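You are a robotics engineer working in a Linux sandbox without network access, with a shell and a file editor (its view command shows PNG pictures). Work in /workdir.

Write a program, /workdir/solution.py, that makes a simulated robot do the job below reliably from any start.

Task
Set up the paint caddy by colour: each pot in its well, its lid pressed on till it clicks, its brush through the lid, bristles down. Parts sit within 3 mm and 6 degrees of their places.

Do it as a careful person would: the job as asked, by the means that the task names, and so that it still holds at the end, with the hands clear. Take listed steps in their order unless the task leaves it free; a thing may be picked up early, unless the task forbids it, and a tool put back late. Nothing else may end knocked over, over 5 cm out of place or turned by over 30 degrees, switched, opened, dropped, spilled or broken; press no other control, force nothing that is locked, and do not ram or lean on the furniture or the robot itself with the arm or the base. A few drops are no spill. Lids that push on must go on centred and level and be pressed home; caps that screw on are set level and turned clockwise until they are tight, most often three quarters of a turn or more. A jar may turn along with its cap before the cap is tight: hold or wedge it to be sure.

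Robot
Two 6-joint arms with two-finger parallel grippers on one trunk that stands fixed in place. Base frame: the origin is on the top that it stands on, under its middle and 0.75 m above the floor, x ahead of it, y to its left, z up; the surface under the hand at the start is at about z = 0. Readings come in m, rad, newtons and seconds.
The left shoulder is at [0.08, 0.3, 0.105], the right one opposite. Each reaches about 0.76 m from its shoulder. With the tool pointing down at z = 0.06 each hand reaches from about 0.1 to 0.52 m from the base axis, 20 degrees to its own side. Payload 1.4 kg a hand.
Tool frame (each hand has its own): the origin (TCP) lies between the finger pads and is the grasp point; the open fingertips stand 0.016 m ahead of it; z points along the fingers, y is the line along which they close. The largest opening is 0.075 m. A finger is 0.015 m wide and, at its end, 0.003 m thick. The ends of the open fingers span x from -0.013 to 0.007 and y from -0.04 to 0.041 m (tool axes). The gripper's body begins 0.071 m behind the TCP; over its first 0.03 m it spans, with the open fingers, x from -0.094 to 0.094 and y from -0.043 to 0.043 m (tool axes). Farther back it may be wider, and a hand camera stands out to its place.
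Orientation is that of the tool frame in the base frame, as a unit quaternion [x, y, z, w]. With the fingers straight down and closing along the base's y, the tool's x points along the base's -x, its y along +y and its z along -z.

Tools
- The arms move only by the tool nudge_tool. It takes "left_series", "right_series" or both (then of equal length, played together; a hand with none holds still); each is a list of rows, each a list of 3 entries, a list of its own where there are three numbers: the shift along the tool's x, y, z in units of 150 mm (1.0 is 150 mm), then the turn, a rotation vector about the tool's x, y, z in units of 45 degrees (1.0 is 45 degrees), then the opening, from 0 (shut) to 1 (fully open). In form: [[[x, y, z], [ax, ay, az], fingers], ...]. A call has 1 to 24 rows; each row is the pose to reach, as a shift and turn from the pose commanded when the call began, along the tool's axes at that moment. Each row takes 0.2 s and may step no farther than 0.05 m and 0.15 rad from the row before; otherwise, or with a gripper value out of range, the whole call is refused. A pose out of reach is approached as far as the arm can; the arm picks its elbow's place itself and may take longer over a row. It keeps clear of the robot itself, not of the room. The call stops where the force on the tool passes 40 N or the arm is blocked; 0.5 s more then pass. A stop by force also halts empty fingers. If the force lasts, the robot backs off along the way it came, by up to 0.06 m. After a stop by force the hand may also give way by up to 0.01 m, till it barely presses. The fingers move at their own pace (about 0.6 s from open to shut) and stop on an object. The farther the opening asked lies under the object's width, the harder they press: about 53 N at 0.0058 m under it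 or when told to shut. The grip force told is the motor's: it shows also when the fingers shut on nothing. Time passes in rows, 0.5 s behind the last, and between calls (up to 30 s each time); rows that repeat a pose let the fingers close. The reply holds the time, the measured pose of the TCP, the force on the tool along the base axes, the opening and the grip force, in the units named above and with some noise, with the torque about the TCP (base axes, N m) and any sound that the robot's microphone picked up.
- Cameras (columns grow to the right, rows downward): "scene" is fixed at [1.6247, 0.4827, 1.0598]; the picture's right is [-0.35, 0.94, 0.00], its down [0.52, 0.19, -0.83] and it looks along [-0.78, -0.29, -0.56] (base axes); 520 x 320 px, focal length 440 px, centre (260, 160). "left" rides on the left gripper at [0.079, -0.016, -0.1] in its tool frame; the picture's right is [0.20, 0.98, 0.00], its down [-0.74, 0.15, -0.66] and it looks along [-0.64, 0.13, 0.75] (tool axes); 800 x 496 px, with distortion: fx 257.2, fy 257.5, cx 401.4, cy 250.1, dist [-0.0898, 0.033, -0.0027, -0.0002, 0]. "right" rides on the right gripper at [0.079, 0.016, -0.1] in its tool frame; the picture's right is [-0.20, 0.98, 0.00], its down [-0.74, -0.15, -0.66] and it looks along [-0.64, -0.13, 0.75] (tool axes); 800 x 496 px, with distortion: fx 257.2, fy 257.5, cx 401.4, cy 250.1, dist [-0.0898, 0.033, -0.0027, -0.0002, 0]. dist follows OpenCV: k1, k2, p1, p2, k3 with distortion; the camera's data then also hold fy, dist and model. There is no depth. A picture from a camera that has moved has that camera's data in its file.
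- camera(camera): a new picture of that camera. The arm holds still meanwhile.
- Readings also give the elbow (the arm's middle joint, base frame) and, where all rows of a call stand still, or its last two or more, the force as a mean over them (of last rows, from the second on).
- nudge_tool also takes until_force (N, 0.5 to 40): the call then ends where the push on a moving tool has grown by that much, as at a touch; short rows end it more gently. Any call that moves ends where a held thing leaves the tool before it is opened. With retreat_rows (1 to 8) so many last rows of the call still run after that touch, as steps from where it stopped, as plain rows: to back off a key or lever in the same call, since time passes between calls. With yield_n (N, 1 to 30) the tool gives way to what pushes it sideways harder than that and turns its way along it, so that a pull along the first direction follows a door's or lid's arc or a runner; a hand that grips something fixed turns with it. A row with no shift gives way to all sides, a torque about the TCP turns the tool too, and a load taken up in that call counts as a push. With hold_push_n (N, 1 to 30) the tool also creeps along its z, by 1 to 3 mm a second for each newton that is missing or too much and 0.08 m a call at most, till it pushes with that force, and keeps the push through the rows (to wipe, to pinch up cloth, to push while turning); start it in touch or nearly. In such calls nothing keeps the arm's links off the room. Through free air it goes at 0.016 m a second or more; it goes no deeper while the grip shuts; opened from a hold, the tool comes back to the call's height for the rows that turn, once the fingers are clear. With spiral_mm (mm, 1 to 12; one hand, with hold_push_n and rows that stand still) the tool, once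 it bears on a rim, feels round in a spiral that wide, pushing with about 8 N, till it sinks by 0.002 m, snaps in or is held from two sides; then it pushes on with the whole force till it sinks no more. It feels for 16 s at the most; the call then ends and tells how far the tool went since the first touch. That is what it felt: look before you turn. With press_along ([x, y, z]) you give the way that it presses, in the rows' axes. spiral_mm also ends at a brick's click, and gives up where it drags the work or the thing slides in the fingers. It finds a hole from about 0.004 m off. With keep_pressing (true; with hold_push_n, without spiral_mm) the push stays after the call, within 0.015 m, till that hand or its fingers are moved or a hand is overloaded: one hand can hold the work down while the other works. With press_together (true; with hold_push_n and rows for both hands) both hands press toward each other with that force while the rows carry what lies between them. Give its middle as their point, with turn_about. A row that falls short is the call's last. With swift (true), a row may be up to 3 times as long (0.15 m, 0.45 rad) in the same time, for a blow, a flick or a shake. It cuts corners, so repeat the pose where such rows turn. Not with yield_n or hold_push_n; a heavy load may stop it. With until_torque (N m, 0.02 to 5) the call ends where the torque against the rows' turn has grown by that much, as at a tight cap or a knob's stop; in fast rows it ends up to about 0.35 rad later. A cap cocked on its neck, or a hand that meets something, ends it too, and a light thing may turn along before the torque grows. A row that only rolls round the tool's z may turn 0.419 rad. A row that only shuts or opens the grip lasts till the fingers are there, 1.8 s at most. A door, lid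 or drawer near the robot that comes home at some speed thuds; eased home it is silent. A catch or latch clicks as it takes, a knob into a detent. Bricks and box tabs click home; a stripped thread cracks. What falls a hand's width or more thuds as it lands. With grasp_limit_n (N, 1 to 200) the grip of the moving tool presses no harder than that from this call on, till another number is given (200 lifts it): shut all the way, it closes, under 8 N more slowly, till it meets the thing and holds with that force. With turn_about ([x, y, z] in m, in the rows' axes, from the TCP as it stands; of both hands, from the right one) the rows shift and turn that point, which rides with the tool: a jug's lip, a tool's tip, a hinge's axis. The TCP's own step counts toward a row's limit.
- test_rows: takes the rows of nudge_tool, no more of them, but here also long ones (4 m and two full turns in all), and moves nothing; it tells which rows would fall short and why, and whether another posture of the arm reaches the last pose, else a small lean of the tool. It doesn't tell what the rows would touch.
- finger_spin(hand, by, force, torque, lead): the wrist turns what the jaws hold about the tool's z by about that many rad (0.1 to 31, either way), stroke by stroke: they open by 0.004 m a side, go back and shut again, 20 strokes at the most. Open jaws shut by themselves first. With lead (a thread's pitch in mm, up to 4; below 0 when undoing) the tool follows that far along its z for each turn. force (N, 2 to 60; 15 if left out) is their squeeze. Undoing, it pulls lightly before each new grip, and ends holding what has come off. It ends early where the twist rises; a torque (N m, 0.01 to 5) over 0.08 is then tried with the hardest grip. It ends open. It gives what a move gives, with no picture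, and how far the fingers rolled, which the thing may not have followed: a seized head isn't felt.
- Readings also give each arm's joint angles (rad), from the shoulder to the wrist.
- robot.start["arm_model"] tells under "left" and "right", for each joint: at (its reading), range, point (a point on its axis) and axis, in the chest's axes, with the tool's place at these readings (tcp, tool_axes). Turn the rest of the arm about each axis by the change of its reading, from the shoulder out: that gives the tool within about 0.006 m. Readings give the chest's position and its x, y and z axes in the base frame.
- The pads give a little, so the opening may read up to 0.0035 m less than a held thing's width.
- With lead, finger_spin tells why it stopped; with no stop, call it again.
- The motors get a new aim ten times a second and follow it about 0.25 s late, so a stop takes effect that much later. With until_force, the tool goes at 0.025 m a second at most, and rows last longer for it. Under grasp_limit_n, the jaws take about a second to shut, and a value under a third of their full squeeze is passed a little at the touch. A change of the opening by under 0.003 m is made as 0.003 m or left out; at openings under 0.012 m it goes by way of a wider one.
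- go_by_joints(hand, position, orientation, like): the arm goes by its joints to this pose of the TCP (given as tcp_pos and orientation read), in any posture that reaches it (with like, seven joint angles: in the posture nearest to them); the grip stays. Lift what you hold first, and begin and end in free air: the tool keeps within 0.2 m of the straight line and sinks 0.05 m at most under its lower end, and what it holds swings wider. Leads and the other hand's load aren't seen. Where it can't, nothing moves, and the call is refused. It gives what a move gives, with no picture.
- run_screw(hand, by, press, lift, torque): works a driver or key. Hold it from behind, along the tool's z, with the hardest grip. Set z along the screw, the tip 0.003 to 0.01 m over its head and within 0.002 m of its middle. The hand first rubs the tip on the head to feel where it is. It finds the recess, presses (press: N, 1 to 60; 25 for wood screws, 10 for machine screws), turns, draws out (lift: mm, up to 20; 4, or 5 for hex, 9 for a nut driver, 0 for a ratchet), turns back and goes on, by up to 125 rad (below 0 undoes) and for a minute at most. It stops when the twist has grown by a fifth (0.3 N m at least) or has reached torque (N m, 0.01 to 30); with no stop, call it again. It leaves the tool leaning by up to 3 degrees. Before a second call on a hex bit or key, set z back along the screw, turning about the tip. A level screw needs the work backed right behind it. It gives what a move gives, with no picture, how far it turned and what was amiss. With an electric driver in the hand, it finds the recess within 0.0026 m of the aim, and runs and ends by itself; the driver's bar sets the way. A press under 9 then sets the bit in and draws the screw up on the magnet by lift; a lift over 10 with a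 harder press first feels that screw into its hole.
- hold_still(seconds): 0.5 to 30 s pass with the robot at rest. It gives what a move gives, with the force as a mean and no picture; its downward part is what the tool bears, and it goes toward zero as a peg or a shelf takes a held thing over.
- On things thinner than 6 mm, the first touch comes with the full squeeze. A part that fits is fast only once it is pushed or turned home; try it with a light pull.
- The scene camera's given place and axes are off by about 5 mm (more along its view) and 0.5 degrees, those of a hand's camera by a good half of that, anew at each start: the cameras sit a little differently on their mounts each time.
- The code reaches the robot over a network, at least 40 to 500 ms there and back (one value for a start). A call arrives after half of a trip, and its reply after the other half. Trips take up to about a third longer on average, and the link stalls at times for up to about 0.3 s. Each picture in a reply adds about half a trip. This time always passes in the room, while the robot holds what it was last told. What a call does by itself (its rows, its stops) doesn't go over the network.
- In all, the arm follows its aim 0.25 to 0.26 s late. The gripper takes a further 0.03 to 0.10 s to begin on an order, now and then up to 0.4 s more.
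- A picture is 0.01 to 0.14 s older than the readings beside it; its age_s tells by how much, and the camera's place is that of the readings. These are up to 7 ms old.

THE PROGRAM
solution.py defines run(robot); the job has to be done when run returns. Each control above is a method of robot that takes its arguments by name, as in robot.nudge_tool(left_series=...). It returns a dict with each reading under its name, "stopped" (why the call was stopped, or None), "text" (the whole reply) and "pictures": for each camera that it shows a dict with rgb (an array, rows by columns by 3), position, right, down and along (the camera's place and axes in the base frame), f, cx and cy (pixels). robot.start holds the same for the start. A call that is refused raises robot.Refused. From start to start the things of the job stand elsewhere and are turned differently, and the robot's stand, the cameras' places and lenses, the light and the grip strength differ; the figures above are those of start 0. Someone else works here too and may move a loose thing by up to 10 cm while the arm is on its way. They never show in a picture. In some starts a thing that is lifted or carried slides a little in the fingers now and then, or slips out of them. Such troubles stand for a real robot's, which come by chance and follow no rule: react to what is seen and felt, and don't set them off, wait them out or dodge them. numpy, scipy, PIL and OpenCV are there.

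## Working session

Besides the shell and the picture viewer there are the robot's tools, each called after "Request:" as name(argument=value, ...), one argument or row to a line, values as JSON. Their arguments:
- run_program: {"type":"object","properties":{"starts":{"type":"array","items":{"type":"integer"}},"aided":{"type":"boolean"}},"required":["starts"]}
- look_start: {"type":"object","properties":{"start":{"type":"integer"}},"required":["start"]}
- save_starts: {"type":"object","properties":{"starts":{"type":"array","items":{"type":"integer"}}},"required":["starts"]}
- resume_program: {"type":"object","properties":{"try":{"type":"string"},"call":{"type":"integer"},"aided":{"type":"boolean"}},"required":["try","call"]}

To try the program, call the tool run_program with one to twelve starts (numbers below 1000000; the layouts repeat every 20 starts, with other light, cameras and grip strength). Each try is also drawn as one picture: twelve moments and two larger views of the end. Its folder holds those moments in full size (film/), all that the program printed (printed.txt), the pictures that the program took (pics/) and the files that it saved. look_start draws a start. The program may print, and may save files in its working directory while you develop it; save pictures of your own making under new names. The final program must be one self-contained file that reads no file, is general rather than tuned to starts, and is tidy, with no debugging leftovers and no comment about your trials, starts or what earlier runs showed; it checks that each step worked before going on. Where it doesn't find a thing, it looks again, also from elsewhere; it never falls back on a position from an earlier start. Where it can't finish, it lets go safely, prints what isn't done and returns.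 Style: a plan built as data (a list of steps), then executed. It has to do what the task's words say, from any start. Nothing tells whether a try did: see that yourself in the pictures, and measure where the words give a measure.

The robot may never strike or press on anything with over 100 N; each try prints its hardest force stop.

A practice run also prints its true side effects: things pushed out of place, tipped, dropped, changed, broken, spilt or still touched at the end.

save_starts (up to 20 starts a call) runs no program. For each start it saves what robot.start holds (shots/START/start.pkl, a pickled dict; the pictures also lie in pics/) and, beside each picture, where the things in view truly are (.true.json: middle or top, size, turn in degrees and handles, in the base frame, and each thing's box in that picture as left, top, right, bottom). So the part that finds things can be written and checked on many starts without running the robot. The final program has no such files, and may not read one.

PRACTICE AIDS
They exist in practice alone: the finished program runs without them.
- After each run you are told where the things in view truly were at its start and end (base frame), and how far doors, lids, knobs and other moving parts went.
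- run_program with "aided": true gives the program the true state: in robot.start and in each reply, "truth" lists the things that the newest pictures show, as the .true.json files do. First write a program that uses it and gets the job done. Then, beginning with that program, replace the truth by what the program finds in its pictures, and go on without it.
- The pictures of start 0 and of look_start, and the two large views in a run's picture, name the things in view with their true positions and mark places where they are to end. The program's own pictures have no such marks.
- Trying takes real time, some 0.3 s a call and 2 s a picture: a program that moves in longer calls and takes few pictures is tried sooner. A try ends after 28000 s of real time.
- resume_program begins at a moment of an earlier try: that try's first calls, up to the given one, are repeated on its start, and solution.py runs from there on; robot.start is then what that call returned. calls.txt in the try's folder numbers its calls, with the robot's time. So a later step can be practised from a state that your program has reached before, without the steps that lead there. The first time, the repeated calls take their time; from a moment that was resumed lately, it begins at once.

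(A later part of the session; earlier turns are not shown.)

```bash
cd /workdir && ls && wc -l src/*.py && cat src/a_base.py
```

```text
__pycache__
dev
m_scene0.png
m_scene1.png
mont.py
pics
runs
shots
solution.py
src
start0
v.png
v2.png
z7.png
  286 src/a_base.py
  191 src/b_vision.py
  255 src/c2_table.py
  303 src/c_arm.py
  450 src/d_job.py
 1485 total
"""Set up a paint caddy by colour: each pot in its well, its lid pressed on, its brush through the lid.

The hand cameras guide everything. The caddy's six rings serve as a target that calibrates the
arms, the parts are measured by fitting their outlines, and each part is measured again in the
fingers before it goes in. Lengths are in metres, poses are 4 x 4 matrices in the base frame.
"""
import itertools
from contextlib import suppress

import cv2
import numpy as np
from scipy.linalg import block_diag
from scipy.optimize import least_squares
from scipy.sparse.csgraph import dijkstra
from scipy.spatial.transform import Rotation

KINDS = ("pot", "lid", "brush")
COLOURS = ("red", "orange", "yellow", "green", "blue", "purple")
PLAIN, BLIND = 6, 7  # pixel labels besides the colours

# The kit. Profiles are (radius, height) from the foot up.
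MAT = 0.009
CADDY_TOP = 0.037
CADDY_HALF = (0.088, 0.133, 0.0185)
WELL_PITCH = 0.088
WELLS = WELL_PITCH * np.array([(i - 0.5, j - 1, 0) for i in range(2) for j in range(3)])
SLEEVE_TOP = 0.069
WAIST = 0.047  # where the lid's hole is on a brush that is home
PROFILES = {
    "ring": [(0.0358, 0.0)],
    "pot": [(0.024, 0.0), (0.025, 0.001), (0.025, 0.0548), (0.0238, 0.056)],
    "lid": [(0.0283, 0.0), (0.0283, 0.0153), (0.0273, 0.0163)],
    "brush": [(0.0049, 0.0432), (0.0055, 0.11), (0.0051, 0.141), (0.0034, 0.1493)],  # its coloured handle
    "stub": [(0.0051, 0.0565), (0.0055, 0.11), (0.0051, 0.141), (0.0034, 0.1493)],  # what shows of it in a sleeve
    "sleeve": [(0.0105, 0.0), (0.0105, SLEEVE_TOP - MAT)],
}
SEAT = {"pot": 0.017, "lid": 0.0607, "brush": 0.021}  # height of a part's foot when it is home
MOUTH = {"pot": CADDY_TOP, "lid": 0.073, "brush": 0.077}  # height of what it goes into
HOVER = {"pot": 0.105, "lid": 0.118, "brush": 0.118}  # height of its foot on the way there
GRIP_HEIGHT = {"pot": 0.037, "lid": 0.0115, "brush": 0.122}
GRIP_OPENING = {"pot": 0.070, "lid": 0.075, "brush": 0.034}
BEST_TILT = {"pot": 15, "lid": 15, "brush": 28}
STRIDE = {"pot": 0.006, "lid": 0.004, "brush": 0.008}  # of the steps by which it is lowered into its place
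PAUSE = {"pot": 0.0, "lid": 0.0, "brush": 0.022}  # so far above its place it is aimed once more
JAMMED = {"pot": 0.009, "lid": 0.0065, "brush": 0.012}  # stopped so far above its place, it rests on an edge
ASIDE = np.array([(0, 0, 0), (0, 0, 0), (18, 0, 0), (-9, 16, 0), (-9, -16, 0), (-22, 0, 0), (11, 19, 0),
                  (11, -19, 0)]) / 10000  # where to try then
PRESS = (15, 20, 25, 29, 32, 35)  # newtons on a lid, till it clicks
LIFT = 0.075
TOUCH = 4.5  # newtons that tell a touch from the friction of the joints
SIGHT = 0.45  # how far a hand camera sees well
NEAR = 0.13  # parts so near the work are checked in each picture
WORK_AREA = ((0.06, 0.62), (-0.66, 0.66))

# The hand, in the tool frame.
FULL_OPENING = 0.075
PINCH = np.array([0.0, 0.0, 0.010])
FINGER_EDGES = np.array([[(7, 1.6, 15.5), (7, 6.2, -10.3)], [(7, 6.2, -10.3), (7, 22.4, -47)],
                         [(-4.5, 0, 16), (-31.8, 0, -18)]]) / 1000
FINGER_HULLS = [np.array(hull) / 1000 for hull in (
    [(7, 0, 16), (7, 2, 16), (-5, 0, 17), (7, 6.5, -10), (7, 0, -10), (-27, 0, -11)],
    [(7, 0, -10), (7, 6.5, -10), (-27, 0, -11), (7, 24, -51), (7, 24, -68), (7, 0, -68), (-50, 0, -45)])]
FINGER_BALLS = np.array([
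    (2, 2, 12, 4.5), (-2, 2, 5, 7), (-6, 2, -5, 10), (1, 4, -15, 6), (-16, 3, -16, 10), (-2, 7, -27, 9),
    (-24, 6, -28, 11), (-3, 11, -40, 11), (-22, 10, -40, 12), (-42, 8, -44, 11), (-4, 12, -55, 12),
    (-25, 12, -57, 13), (-48, 12, -57, 13), (-70, 12, -60, 12), (-85, 12, -63, 9)]) / 1000
BODY_BALLS = np.array([(x, y, -85, 20) for x in (-75, -45, -12) for y in (-30, 0, 30)]
                      + [(-45, 0, z, 34) for z in (-115, -150, -185)]) / 1000

# Spreads of a turn and a shift.
LOOSE = np.repeat([0.1, 0.05], 3)
SLACK = np.repeat([0.004, 0.001], 3)
FREE = np.repeat([0.15, 0.01], 3)
STANDING = np.array([0.002, 0.002, 0.002, 0.01, 0.01, 0.0015])
SLEEVED = np.array([0.002, 0.002, 0.002, 0.01, 0.01, 0.0002])
SEATED = {"pot": np.array([0.002, 0.002, 0.002, 0.001, 0.001, 0.0005]),
          "lid": np.array([0.002, 0.002, 0.002, 0.001, 0.001, 0.0005]),
          "brush": np.array([0.06, 0.06, 0.002, 0.001, 0.001, 0.0005])}
LEANS = np.array(list(itertools.product(np.linspace(-0.36, 0.36, 19), np.linspace(-0.36, 0.36, 19), [0])))
PINCHED = np.array([0.01, 0.1, 0.01, 0.003, 0.001, 0.003])
STEADY = np.array([0.01, 0.005, 0.01, 0.0012, 0.001, 0.0025])  # a held brush that hasn't met anything
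SWELL = 0.3  # pixels by which an outline may seem too wide or too narrow

UP = np.array([0.0, 0.0, 1.0])


class Trouble(Exception):
    """A step did not go as meant."""


# ---------------------------------------------------------------- geometry

def unit(v):
    return v / np.maximum(np.linalg.norm(v, axis=-1, keepdims=True), 1e-12)


def dot(a, b):
    return (a * b).sum(-1)


def turn(vector):
    vector = np.asarray(vector, float)
    return Rotation.from_rotvec(vector.reshape(-1, 3)).as_matrix().reshape(vector.shape + (3,))


def pose(position=(0, 0, 0), rotation=np.eye(3)):
    position = np.asarray(position, float)
    result = np.zeros(np.broadcast_shapes(position.shape[:-1], rotation.shape[:-2]) + (4, 4))
    result[..., :3, :3], result[..., :3, 3], result[..., 3, 3] = rotation, position, 1
    return result


def inverse(frame):
    back = np.swapaxes(frame[..., :3, :3], -1, -2)
    return pose(-dot(back, frame[..., None, :3, 3]), back)


def carry(frame, points):
    """Points (n, 3) given in a frame, or in many frames, in the base frame."""
    return points @ np.swapaxes(frame[..., :3, :3], -1, -2) + frame[..., None, :3, 3]


def moved(frame, step):
    """The frame turned by step[:3] about its origin and shifted by step[3:]."""
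    return pose(frame[..., :3, 3] + step[..., 3:], turn(step[..., :3]) @ frame[..., :3, :3])


def step_to(goal, frame):
    """The step for which moved(frame, step) is the goal."""
    spin = goal[..., :3, :3] @ np.swapaxes(frame[..., :3, :3], -1, -2)
    vector = Rotation.from_matrix(spin.reshape(-1, 3, 3)).as_rotvec().reshape(spin.shape[:-1])
    return np.concatenate([vector, goal[..., :3, 3] - frame[..., :3, 3]], -1)


def raised(frame, height):
    return pose(np.multiply.outer(height, UP)) @ frame


def standing(foot, axis=UP):
    """The pose of a round thing from its foot and axis."""
    axis = np.asarray(axis, float)
    about = unit(np.cross(UP, axis) + [1e-9, 0, 0])
    return pose(foot, turn(about * np.arccos(np.clip(axis[..., 2:], -1, 1))))


def pointing(yaw, tilt):
    """The tool pointing down, its fingers tilted away from its camera toward the heading yaw."""
    return turn(np.multiply.outer(yaw, UP)) @ turn(np.multiply.outer(tilt, [0, -1, 0])) @ np.diag([-1.0, 1, -1])


def backed(tool, distance):
    """The tool drawn back as straight up as it can go without moving across its fingers."""
    across = tool[..., :3, 1]
    return pose(unit(UP - across * across[..., 2:]) * np.asarray(distance)[..., None]) @ tool


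def grip_on(kind, yaw, tilt):
    """The tool's pose in the frame of a part that it grips."""
    return pose(UP * GRIP_HEIGHT[kind], pointing(yaw, tilt)) @ pose(-PINCH)


def spots(cell, height):
    """A grid over the work area."""
    return np.stack(np.meshgrid(*(np.arange(*span, cell) for span in WORK_AREA), [height], indexing="ij"), -1)[:, :, 0]


def distance(a, b):
    return np.linalg.norm(a - b, axis=-1)


def lean(frame):
    return np.degrees(np.arccos(np.clip(frame[..., 2, 2], -1, 1)))


def size(kind):
    """Radius and height."""
    return np.max(PROFILES[kind], axis=0)


POLE = (pose((0, 0, 0.5)), (0.05, 0.05, 0.5), True)  # the robot's trunk
FOOT_HALF = (0.042, 0.106, 0.067)  # the room that the robot keeps free round the foot of an arm


class Thing:
    """A round thing; its frame lies in the middle of its foot, with z along its axis."""

    def __init__(self, kind, colour=None, frame=None):
        self.kind, self.colour, self.frame = kind, colour, frame
        self.radius, self.height = size(kind)
        self.sure = False  # whether a picture has shown it at its frame
        self.clicked, self.last_seen, self.placings = False, None, 0

    def __str__(self):
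        return f"{self.colour} {self.kind}"

    @property
    def middle(self):
        return self.frame[:3, 3] + self.frame[:3, 2] * self.height / 2

    def forget(self):
        self.frame, self.sure = None, False

    def solid(self):
        return pose(self.middle, self.frame[:3, :3]), (self.radius, self.radius, max(self.height / 2, 0.001)), True

    def balls(self):
        """Balls (x, y, z, radius) that fill its outside, in its own frame."""
        small = min(self.radius, 0.006)
        angles = np.linspace(0, 2 * np.pi, 12 if self.radius > small else 1, endpoint=False)
        heights = np.linspace(small, self.height - small, int(self.height / 0.014) + 1)
        ring = self.radius - small
        return np.array([(ring * np.cos(a), ring * np.sin(a), z, small) for a in angles for z in heights])


class Solids:
    """Cylinders and boxes, each given as (frame, half sizes, whether it is round).

    Those that are alike have the colour of what is looked for, so that they hide it even from behind.
    """

    def __init__(self, solids, alike=()):
        self.alike = np.array([False] * len(solids) + [True] * len(alike))[:, None]
        solids = [*solids, *alike]
        self.into = inverse(np.array([s[0] for s in solids]))
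        self.half = np.array([s[1] for s in solids], float)[:, None]
        self.round = np.array([s[2] for s in solids])[:, None]

    def distance(self, points):
        local = carry(self.into, points.reshape(-1, 3))
        over = np.abs(local) - self.half
        x = np.where(self.round, np.hypot(local[..., 0], local[..., 1]) - self.half[..., 0], over[..., 0])
        y, z = np.where(self.round, -1.0, over[..., 1]), over[..., 2]
        outside = np.sqrt(np.maximum(x, 0) ** 2 + np.maximum(y, 0) ** 2 + np.maximum(z, 0) ** 2)
        inside = np.minimum(np.maximum(np.maximum(x, y), z), 0)
        return (outside + inside).min(0).reshape(points.shape[:-1])

    def hide(self, eye, points):
        """Which of the points a solid hides from the eye."""
        start = carry(self.into, eye[None])
        ray = carry(self.into, points) - start + 1e-12
        half = self.half + [0.002, 0.002, 0.0]
        ends = np.stack([(-half - start) / ray, (half - start) / ray])
        enter, leave = ends.min(0).max(-1), ends.max(0).min(-1)
        a, b = dot(ray[..., :2], ray[..., :2]), dot(ray[..., :2], start[..., :2])
        square = b * b - a * (dot(start[..., :2], start[..., :2]) - half[..., 0] ** 2)
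        root = np.sqrt(np.maximum(square, 0))
        enter = np.where(self.round, np.maximum(enter, (-b - root) / a), enter)
        leave = np.where(self.round, np.minimum(leave, (-b + root) / a), leave)
        return ((enter < leave) & (leave > 0) & ((leave < 0.99) | self.alike)).any(0)


def outline(kind, frames, eye, count):
    """The outline of a round thing at each of the frames as seen from the eye.

    Gives points, their outward directions across the view, and which of them are on the outline.
    """
    profile = np.array(PROFILES[kind])
    along = np.diff(profile, axis=0)
    faces = np.vstack([(0, -1), unit(np.c_[along[:, 1], -along[:, 0]]), (0, 1)])
    seen_from = carry(inverse(frames), eye[None])
    angles = np.linspace(0, 2 * np.pi, count, endpoint=False)
    radial = np.c_[np.cos(angles), np.sin(angles), np.zeros(count)]
    points, normals, valid = [], [], []
    for i, (radius, height) in enumerate(profile):
        circle = radial * radius + UP * height
        sight = seen_from - circle
        below, above = (dot(sight, radial * face[0] + UP * face[1]) > 0 for face in faces[i:i + 2])
        normal = unit(np.cross(np.cross(UP, radial), sight))
        inner = profile[:, 1].mean() * UP - circle
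        points.append(np.broadcast_to(circle, sight.shape))
        normals.append(-normal * np.sign(dot(normal, inner))[..., None])
        valid.append(below != above)
    for start, run, face in zip(profile, along, faces[1:]):
        share = (np.arange(int(run[1] * count * 4)) + 0.5) / max(int(run[1] * count * 4), 1)
        cosine = (start[0] - face[1] * (seen_from[..., 2] - start[1]) / face[0]) / np.hypot(
            seen_from[..., 0], seen_from[..., 1])
        for side in (-1, 1):
            angle = np.arctan2(seen_from[..., 1], seen_from[..., 0]) + side * np.arccos(np.clip(cosine, -1, 1))
            out = np.stack([np.cos(angle), np.sin(angle), 0 * angle], -1)
            line = out * (start[0] + share * run[0])[:, None] + UP * (start[1] + share * run[1])[:, None]
            points.append(line)
            normals.append(np.broadcast_to(out * face[0] + UP * face[1], line.shape))
            valid.append(np.broadcast_to(np.abs(cosine) < 1, line.shape[:-1]))
    points, normals, valid = (np.concatenate(part, 1) for part in (points, normals, valid))
    return carry(frames, points), normals @ np.swapaxes(frames[:, :3, :3], 1, 2), valid
```

```bash
cd /workdir && cat src/d_job.py
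```

```text
# ---------------------------------------------------------------- the job

class Job:
    YAWS = np.radians(np.arange(-180, 180, 7.5))
    TILTS = np.radians(np.arange(5, 46, 5))

    def __init__(self, robot):
        self.robot, self.table = robot, Table()
        self.arms = [Arm(robot, name) for name in ("left", "right")]
        self.surveyed, self.mat, self.working, self.lookouts = False, None, None, {}
        for arm in self.arms:
            joints = arm.postures(range(-60, 101, 16), np.arange(0.14, 0.5, 0.05), [0.21], (-40, 0, 40), (-6, 14, 29))
            self.lookouts[arm] = joints[arm.clearance(joints, FULL_OPENING, Solids([POLE]), 0.17) > 0.015]

    # Getting about and looking.

    def go(self, arm, joints):
        floor = MAT + size("pot" if self.surveyed else "brush")[1]
        arm.offset = np.eye(4)
        route = arm.route(joints, self.table.solids(arm.held), floor - 0.005)
        dbg("go", arm.name, len(route), mm(arm.true(route)[:, :3, 3]).round().tolist())
        arm.follow(route)

    def park(self, arm):
        self.go(arm, arm.postures([-25], [0.27], [0.21], [0], [22])[0])

    def travel(self, arm, joints):
        """Go there, with the other arm out of the way."""
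        if self.working not in (None, arm):
            self.park(self.working)
        self.working = arm
        self.go(arm, joints)

    def travel_to(self, arm, tool):
        arm.offset = np.eye(4)
        joints, reachable = arm.solve(tool, margin=0.03)
        if not reachable:
            raise Trouble(f"the {arm.name} arm can't reach")
        self.travel(arm, joints)

    def look(self, arm):
        """Take a picture, and correct the arm's idea of its pose by it."""
        view = arm.picture()
        view.cover_fingers(arm.mount, arm.opening + 0.002 * bool(arm.held))
        if arm.held:
            arm.held.frame = arm.here @ arm.in_hand
        self.table.anchor(arm, view)
        dbg(later(view))
        return view

    def lookout(self, arms, points, used=(), weights=1.0):
        """The arm and the posture that show the most of the points, unlike the postures used so far."""
        choices = []
        for arm in arms:
            joints = self.lookouts[arm]
            near = distance(arm.true(joints)[:, None, :3, 3], points)
            worth = (arm.sees(joints, points) * (1 - near) * weights).sum(1)
            for old in used:
                worth *= np.minimum(distance(joints, old) / 1.2, 1)
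            choices.append((worth.max(), arm, joints[worth.argmax()]))
        return max(choices, key=lambda choice: choice[0])[1:]

    def sweep(self, arms, around, spread, count):
        """So many arms and postures from which the table is seen, first around a place and then ever farther."""
        points, used = spots(0.03, MAT).reshape(-1, 3), []
        weights = np.exp(-distance(points[:, :2], around[:2]) / spread) * (self.table.solids().distance(points) > 0)
        for _ in range(count):
            arm, joints = self.lookout(arms, points, used, weights)
            weights[arm.sees(joints, points)] *= 0.1
            used.append(joints)
            yield arm, joints

    def survey(self):
        """Look the table over, calibrate both arms on the caddy, and find the parts."""
        table, shots = self.table, []

        def shoot(arm, joints):
            self.travel(arm, joints)
            view = arm.picture()
            shots.append((arm, arm.joints, view))
            return shots[-1]

        def sight(arm, joints, view, trusting):
            view.eye = arm.true(joints) @ arm.mount
            view.cover_fingers(arm.mount, FULL_OPENING)
            guess = table.caddy if trusting else table.spot_caddy(view)
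            if guess is not None and table.sight(arm, joints, view, guess):
                table.caddy = guess if table.caddy is None else table.caddy
                table.calibrate([a for a in self.arms if a.sightings])

        for arm in self.arms:
            arm.take_up()
            heading = np.arctan2(-arm.here[1, 0], -arm.here[0, 0])
            arm.glide(pose((*arm.here[:2, 3], 0.21), pointing(heading, np.radians(26))))
        for arm in self.arms:
            tour = [joints for _, joints in self.sweep([arm], arm.points[0] + (0.22, -0.08 * arm.side, 0), 0.15, 4)]
            own = [shoot(arm, joints) for joints in sorted(tour, key=lambda joints: joints[0] * arm.side)]
            arm.mount = finger_mount([shot[2] for shot in own], arm.mount, FULL_OPENING)
            dbg("mount", mm(arm.mount[:3, 3]))
            for shot in own:
                sight(*shot, trusting=False)
        for arm in self.arms[::-1]:
            used = [shot[1] for shot in shots if shot[0] is arm]
            for count in range(7):
                if count >= 2 and len(arm.sightings) >= 3:
                    break
                wells = carry(pose((0.35, 0, CADDY_TOP)) if table.caddy is None else table.caddy, WELLS)
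                used.append(self.lookout([arm], wells, used)[1])
                sight(*shoot(arm, used[-1]), trusting=bool(arm.sightings))
        if not all(arm.sightings for arm in self.arms):
            raise Trouble("the caddy wasn't found")
        for arm, joints, view in shots:
            if not any(joints is sighting[0] for sighting in arm.sightings):
                sight(arm, joints, view, trusting=True)
        for arm, joints, view in shots:
            view.eye = arm.true(joints) @ arm.mount
        dbg("caddy", desc(table.caddy), table.layout, [mm(a.errors) for a in self.arms])
        for thing in table.parts.values():
            frame = table.search([shot[2] for shot in shots], thing, table.caddy[:3, 3], np.inf)
            if frame is not None:
                table.record(thing, frame)
        dbg([keep(shot[2]) for shot in shots])
        for thing in table.parts.values():
            self.find(thing)
        self.surveyed = True
        feet = [t.frame[:2, 3] for t in table.parts.values() if t.frame is not None and lean(t.frame) < 6]
        corners = carry(table.caddy, np.array([(x, y, 0) for x in (-1, 1) for y in (-1, 1)]) * CADDY_HALF)
        self.mat = cv2.convexHull(np.float32(feet + list(corners[:, :2])))

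    def find(self, thing):
        """Look for a part whose place isn't known, from ever new places; gives whether it is known now."""
        kin = [t.last_seen for t in self.table.parts.values() if t.kind == thing.kind and t.last_seen is not None]
        around = np.mean(kin or [self.table.caddy[:3, 3]], axis=0) if thing.last_seen is None else thing.last_seen
        for arm, joints in self.sweep(self.arms, around, 0.2 if thing.last_seen is None else 0.06, 8):
            if thing.sure:
                break
            dbg("find", thing)
            self.travel(arm, joints)
            self.table.track(self.look(arm), around)
        return thing.sure

    # Choosing how.

    def rate(self, arm, thing, frames, grips, lift):
        """The costs of gripping the part at these frames in these ways."""
        force = PRESS[3] * (thing.kind == "lid" and frames[..., 2, 3].max() > CADDY_TOP)
        return arm.rate(frames @ grips, lift, GRIP_OPENING[thing.kind], self.table.solids(thing), force)

    def rate_grips(self, arm, thing, frame, lift):
        """The least cost for each tilt of gripping the part at this frame, and the yaw that gives it."""
        costs = self.rate(arm, thing, frame, grip_on(thing.kind, self.YAWS[None], self.TILTS[:, None]), lift)
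        return costs.min(1) + ((np.degrees(self.TILTS) - BEST_TILT[thing.kind]) / 18) ** 2, self.YAWS[costs.argmin(1)]

    def choose(self, thing):
        """The arm and grip for the part's next move, and where to; by way of the mat if no arm can do it all."""
        seat = self.table.seat(thing)
        picks = {arm: self.rate_grips(arm, thing, thing.frame, LIFT) for arm in self.arms}
        puts = {arm: self.rate_grips(arm, thing, pose(seat), hover(thing, seat))[0] for arm in self.arms}
        choices = []

        def offer(arm, foot, costs, extra):
            total = picks[arm][0] + costs + extra
            k = total.argmin()
            choices.append((total[k], arm, grip_on(thing.kind, picks[arm][1][k], self.TILTS[k]), foot, k))

        for arm in self.arms:
            offer(arm, seat, puts[arm], 1.5 * (arm is not self.working))
        if min(choice[0] for choice in choices) > 22 and thing.kind != "brush":
            for first, second in itertools.product(self.arms, repeat=2):
                if np.isfinite(picks[first][0].min() + puts[second].min()):
                    for foot in self.free_spots(thing, first, second):
                        there = {arm: self.rate_grips(arm, thing, pose(foot), LIFT)[0] for arm in {first, second}}
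                        offer(first, foot, there[first], (there[second] + puts[second]).min())
        cost, arm, grip, foot, k = min(choices, key=lambda choice: choice[0])
        dbg("choose", thing, desc(thing.frame), arm.name, "cost %.1f" % cost, "tilt", np.degrees(self.TILTS[k]).round(), "yaw", np.degrees(picks[arm][1][k]).round(), "relay" if foot is not seat else "", mm(foot))
        return (arm, grip, foot) if np.isfinite(cost) else None

    def free_spots(self, thing, *arms):
        """A few free places on the mat, the nearest to the arms first."""
        feet = spots(0.015, MAT).reshape(-1, 3)
        feet = feet[[cv2.pointPolygonTest(self.mat, (x, y), True) > 0 for x, y, _ in feet.tolist()]]
        feet = feet[self.table.solids().distance(feet + 0.01 * UP) > thing.radius + 0.016]
        reach = np.max([np.abs(distance(feet, arm.points[0]) - 0.33) for arm in arms], axis=0)
        chosen = []
        for foot in feet[reach.argsort()]:
            if len(chosen) < 10 and all(distance(foot, other) > 0.035 for other in chosen):
                chosen.append(foot)
        return chosen

    # Handling.

    def lower(self, arm, goal, point, entry, tolerance, stride):
        """Lower the tool onto a goal pose, keeping a point of the hand on its plumb line.

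        From entry above the goal on, it may meet something; gives how far above the goal it ends.
        """
        def off():
            return carry(arm.here, point[None])[0] - carry(goal, point[None])[0]

        def sink(height):
            arm.creep(raised(arm.here, height - off()[2]), point, -off()[:2])
            dbg("   sink %.1f" % mm(height), mm(off()), mm(step_to(arm.here, goal)[:3]), arm.force)

        free = arm.force[2]
        for _ in range(8):
            gap, askew = off()[2] - entry, np.linalg.norm(step_to(goal, arm.here)[:3])
            if arm.force[2] > free + 2 * TOUCH or askew > 0.07:
                return off()[2]
            if gap < 0.002 or (gap < 0.008 and np.linalg.norm(off()[:2]) < tolerance):
                break
            if gap > 0.012 and askew > 0.008:
                arm.creep(raised(goal, entry + gap - 0.006))
                dbg("   turn", mm(off()), mm(step_to(arm.here, goal)[:3]), arm.force)
            else:
                sink(entry + max(0.55 * gap, 0.0015))
        free = arm.force[2]
        for _ in range(int(entry / stride) + 6):
            if off()[2] < 0.0012 or arm.force[2] > free + TOUCH:
                break
            sink(max(off()[2] - stride, 0))
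        return off()[2]

    def pick(self, arm, thing, grip):
        """Grip a part and lift it, unless it is seen to be home after all."""
        entry = thing.height - GRIP_HEIGHT[thing.kind] + 0.009
        planned, arm.grip = thing.frame @ grip, GRIP_OPENING[thing.kind]
        self.travel_to(arm, raised(planned, entry + 0.028))
        if thing not in self.table.track(self.look(arm), thing.middle):
            thing.sure = False
            raise Trouble("it isn't seen where it was")
        if self.table.home(thing):
            return
        tool = thing.frame @ grip
        change = step_to(tool, planned)
        dbg("pick", thing, desc(thing.frame), "change", mm(change), "hand off", mm(step_to(arm.here, tool)))
        room = arm.clearance(arm.solve(tool[None])[0], arm.grip, self.table.solids(thing), 0.0)[0]
        if np.linalg.norm(change[3:]) > 0.015 or np.linalg.norm(change[:3]) > 0.15 or room < 0.002:
            raise Trouble("things have moved")
        if self.lower(arm, tool, PINCH, entry, 0.002, 0.012) > 0.004:
            raise Trouble("the fingers met something")
        in_hand = inverse(arm.here) @ thing.frame
        axis = unit(in_hand[:3, 2] * (1, 0, 1))
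        held_at = carry(in_hand, UP[None] * GRIP_HEIGHT[thing.kind])[0] * (1, 0, 1)
        arm.in_hand = standing(held_at - axis * GRIP_HEIGHT[thing.kind], axis)
        arm.held, arm.jolted, thing.sure = thing, False, False
        arm.set_grip(0.0)
        self.check_grip(arm)
        if thing.kind == "brush" and self.table.on_caddy(thing.middle):
            self.draw_out(arm)
        else:
            arm.glide(raised(arm.here, LIFT))
        self.check_grip(arm)

    def draw_out(self, arm):
        """Draw the held brush out of its lid, along its own axis."""
        start, point = arm.here @ arm.in_hand, arm.in_hand[:3, 3]
        for _ in range(14):
            drawn = carry(arm.here, point[None])[0] - start[:3, 3]
            if drawn[2] < LIFT - 0.005:
                astray = drawn - start[:3, 2] * drawn[2] / start[2, 2]
                arm.creep(pose(STRIDE["brush"] * start[:3, 2]) @ arm.here, point, -astray[:2])
                dbg("   draw", mm(drawn), mm(astray), arm.force)

    def check_grip(self, arm):
        if not arm.holding():
            raise Trouble("it isn't in the fingers")

    def line_up(self, arm, foot):
        """Bring the held part upright above a place and measure it there; gives the tool's pose to put it down."""
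        thing, table = arm.held, self.table
        lift = hover(thing, foot)
        for _ in range(3):
            frames = pose(foot, turn(np.outer(self.YAWS, UP)))
            costs = self.rate(arm, thing, frames, inverse(arm.in_hand), lift)
            if np.isinf(costs.min()):
                raise Trouble("it can't be put there as it is held")
            frame, before = frames[costs.argmin()], arm.in_hand
            self.travel_to(arm, raised(frame, lift) @ inverse(before))
            self.check_grip(arm)
            view = self.look(arm)
            measured = table.measure_load(arm, view)
            if thing.kind == "lid" and foot[2] > MAT and not table.verify(view, table.beneath(thing)[0]):
                raise Trouble("its pot isn't in the well")
            change = step_to(arm.in_hand, before)
            if measured and np.linalg.norm(change[:3]) < 0.1 and np.linalg.norm(change[3:]) < 0.012:
                break
        dbg("hover", thing, desc(pose(-foot) @ arm.here @ arm.in_hand), truth(thing, self.table))
        return frame @ inverse(arm.in_hand)

    def insert(self, arm, foot):
        """Lower the held part into a place, trying again beside it where it meets an edge."""
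        thing, clicks = arm.held, arm.clicks
        entry, pause, stride = mouth(thing, foot) - foot[2], PAUSE[thing.kind], STRIDE[thing.kind]
        for aside in ASIDE[:2] if foot[2] <= MAT and thing.kind != "brush" else ASIDE:
            tool, point = self.line_up(arm, foot + aside), arm.in_hand[:3, 3]
            arm.glide(raised(tool, entry + 0.024))
            self.look(arm)
            dbg("near", thing, desc(pose(-foot) @ arm.here @ arm.in_hand), truth(thing, self.table))
            left = pause + self.lower(arm, raised(tool, pause), point, entry - pause, 0.0006, stride)
            if pause and left < pause + 0.004:
                self.look(arm)
                dbg("pause", thing, desc(pose(-foot) @ arm.here @ arm.in_hand), truth(thing, self.table))
                left = self.lower(arm, pose(-aside) @ tool, point, 0.0, 0.0006, stride)
            dbg("left %.1f" % mm(left), thing, "BLOCKED" * int(left >= JAMMED[thing.kind]))
            self.check_grip(arm)
            if left < JAMMED[thing.kind] and (thing.kind != "lid" or foot[2] <= MAT or self.press_on(arm, clicks)):
                return
            self.lift_out(arm)
        raise Trouble("it doesn't go in")

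    def lift_out(self, arm):
        """Raise the held part straight up, clear of whatever it was to go into."""
        arm.jolted = True
        arm.glide(raised(arm.here, max(HOVER[arm.held.kind] - (arm.here @ arm.in_hand)[2, 3], 0.002)))

    def press_on(self, arm, clicks):
        """Press the held lid ever harder, till the arm has heard more than so many clicks; gives whether it has."""
        top = carry(arm.in_hand, UP[None] * arm.held.height)[0]
        with suppress(Trouble):
            for force in PRESS:
                if arm.clicks > clicks:
                    break
                arm.press(top, force)
                dbg("press", force, desc(pose(-self.table.seat(arm.held)) @ arm.here @ arm.in_hand), arm.force, arm.clicks)
            arm.press(top, 2)
        arm.held.clicked = arm.clicks > clicks
        return arm.held.clicked

    def let_go(self, arm):
        thing, arm.held = arm.held, None
        self.table.record(thing, arm.here @ arm.in_hand, sure=False)
        arm.set_grip(GRIP_OPENING[thing.kind])
        arm.glide(raised(arm.here, thing.height - GRIP_HEIGHT[thing.kind] + 0.04))

    def put(self, arm, foot):
        """Put the held part into a place, and see that it is there."""
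        thing = arm.held
        self.insert(arm, foot)
        thing.placings += 1
        self.let_go(arm)
        self.table.recheck(self.look(arm), thing, thing.frame)
        dbg("placed", thing, thing.sure, "home", self.table.home(thing), truth(thing, self.table))

    def set_down(self, arm):
        """Put a part that can't go home on the mat, or else let it go where it meets something."""
        thing = arm.held
        sleeve = self.table.sleeves.get(thing.colour) if thing.kind == "brush" else None
        for foot in [sleeve.frame[:3, 3]] if sleeve else self.free_spots(thing, arm)[:4]:
            with suppress(Trouble, self.robot.Refused):
                if arm.held and arm.holding():
                    self.lift_out(arm)
                    self.put(arm, foot)
        if arm.held and arm.holding():
            drop = (arm.here @ arm.in_hand)[2, 3] - MAT
            with suppress(Trouble, self.robot.Refused):
                self.lower(arm, raised(arm.here, -drop), arm.in_hand[:3, 3], drop, 0.002, 0.008)
            self.let_go(arm)

    def recover(self, arm):
        """After trouble, get the hand empty, open and clear."""
        arm.shunned = np.vstack([arm.shunned, arm.joints])
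        with suppress(Trouble, self.robot.Refused):
            if arm.held and arm.holding():
                self.set_down(arm)
        with suppress(Trouble, self.robot.Refused):
            if arm.held:
                thing, arm.held = arm.held, None
                self.table.record(thing, arm.here @ arm.in_hand, sure=False)
                thing.forget()
                arm.set_grip(GRIP_OPENING[thing.kind])
            arm.glide(raised(arm.here, np.clip(0.2 - arm.here[2, 3], 0.01, 0.05)))

    # The steps.

    def set_up(self, thing):
        """Bring a part home."""
        for _ in range(6):
            if self.table.home(thing) or not all(map(self.table.home, self.table.beneath(thing))):
                return
            try:
                if not self.find(thing):
                    return
                if not (self.table.home(thing) or thing.clicked):
                    move = self.choose(thing)
                    if move is None:
                        return
                    arm, grip, foot = move
                    self.pick(arm, thing, grip)
                    if arm.held:
                        self.put(arm, foot)
                    dbg(checkpoint(self))
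            except (Trouble, self.robot.Refused) as trouble:
                print(f"{thing}: {trouble}")
                dbg("TROUBLE", checkpoint(self))
                self.recover(self.working)

    def inspect(self):
        """Look the caddy over, to see that all is still in its place."""
        arm, joints = self.lookout([self.working], carry(self.table.caddy, WELLS))
        self.travel(arm, joints)
        view = self.look(arm)
        for colour in COLOURS:
            pot, lid, brush = (self.table.parts[kind, colour] for kind in KINDS)
            self.table.verify(view, brush if lid.clicked else pot)

    def plan(self):
        """All pots, then the lids, then the brushes; of each kind the far row first."""
        def order(thing):
            x, y, _ = self.table.seat(thing) - self.table.caddy[:3, 3]
            return KINDS.index(thing.kind), x < 0, y

        parts = sorted(self.table.parts.values(), key=order)
        if ONLY: parts = [p for p in parts if p.colour in ONLY]  # dbg
        return [(self.set_up, thing) for thing in parts] + [(self.inspect,)]

    def undone(self):
        if ONLY: return [str(t) for t in self.table.parts.values() if t.colour in ONLY and not self.table.home(t)]  # dbg
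        return [str(thing) for thing in self.table.parts.values() if not self.table.home(thing)]


def mouth(thing, foot):
    """The height from which on a part may meet something on its way down to a place."""
    if foot[2] > MAT:
        return MOUTH[thing.kind]
    return SLEEVE_TOP if thing.kind == "brush" else MAT + 0.008


def hover(thing, foot):
    """How far above its place a part is brought before it is lowered."""
    return HOVER[thing.kind] - foot[2]


ONLY = None  # dbg


def run(robot):
    job = Job(robot)
    try:
        job.survey()
        plan = job.plan()
        for _ in range(3):
            if job.undone():
                for action, *arguments in plan:
                    action(*arguments)
    except (Trouble, robot.Refused) as trouble:
        print(f"Stopped: {trouble}.")
    with suppress(Trouble, robot.Refused):
        job.park(job.working)
    print(f"Not done: {', '.join(job.undone())}." if job.undone() else "The caddy is set up.")
```

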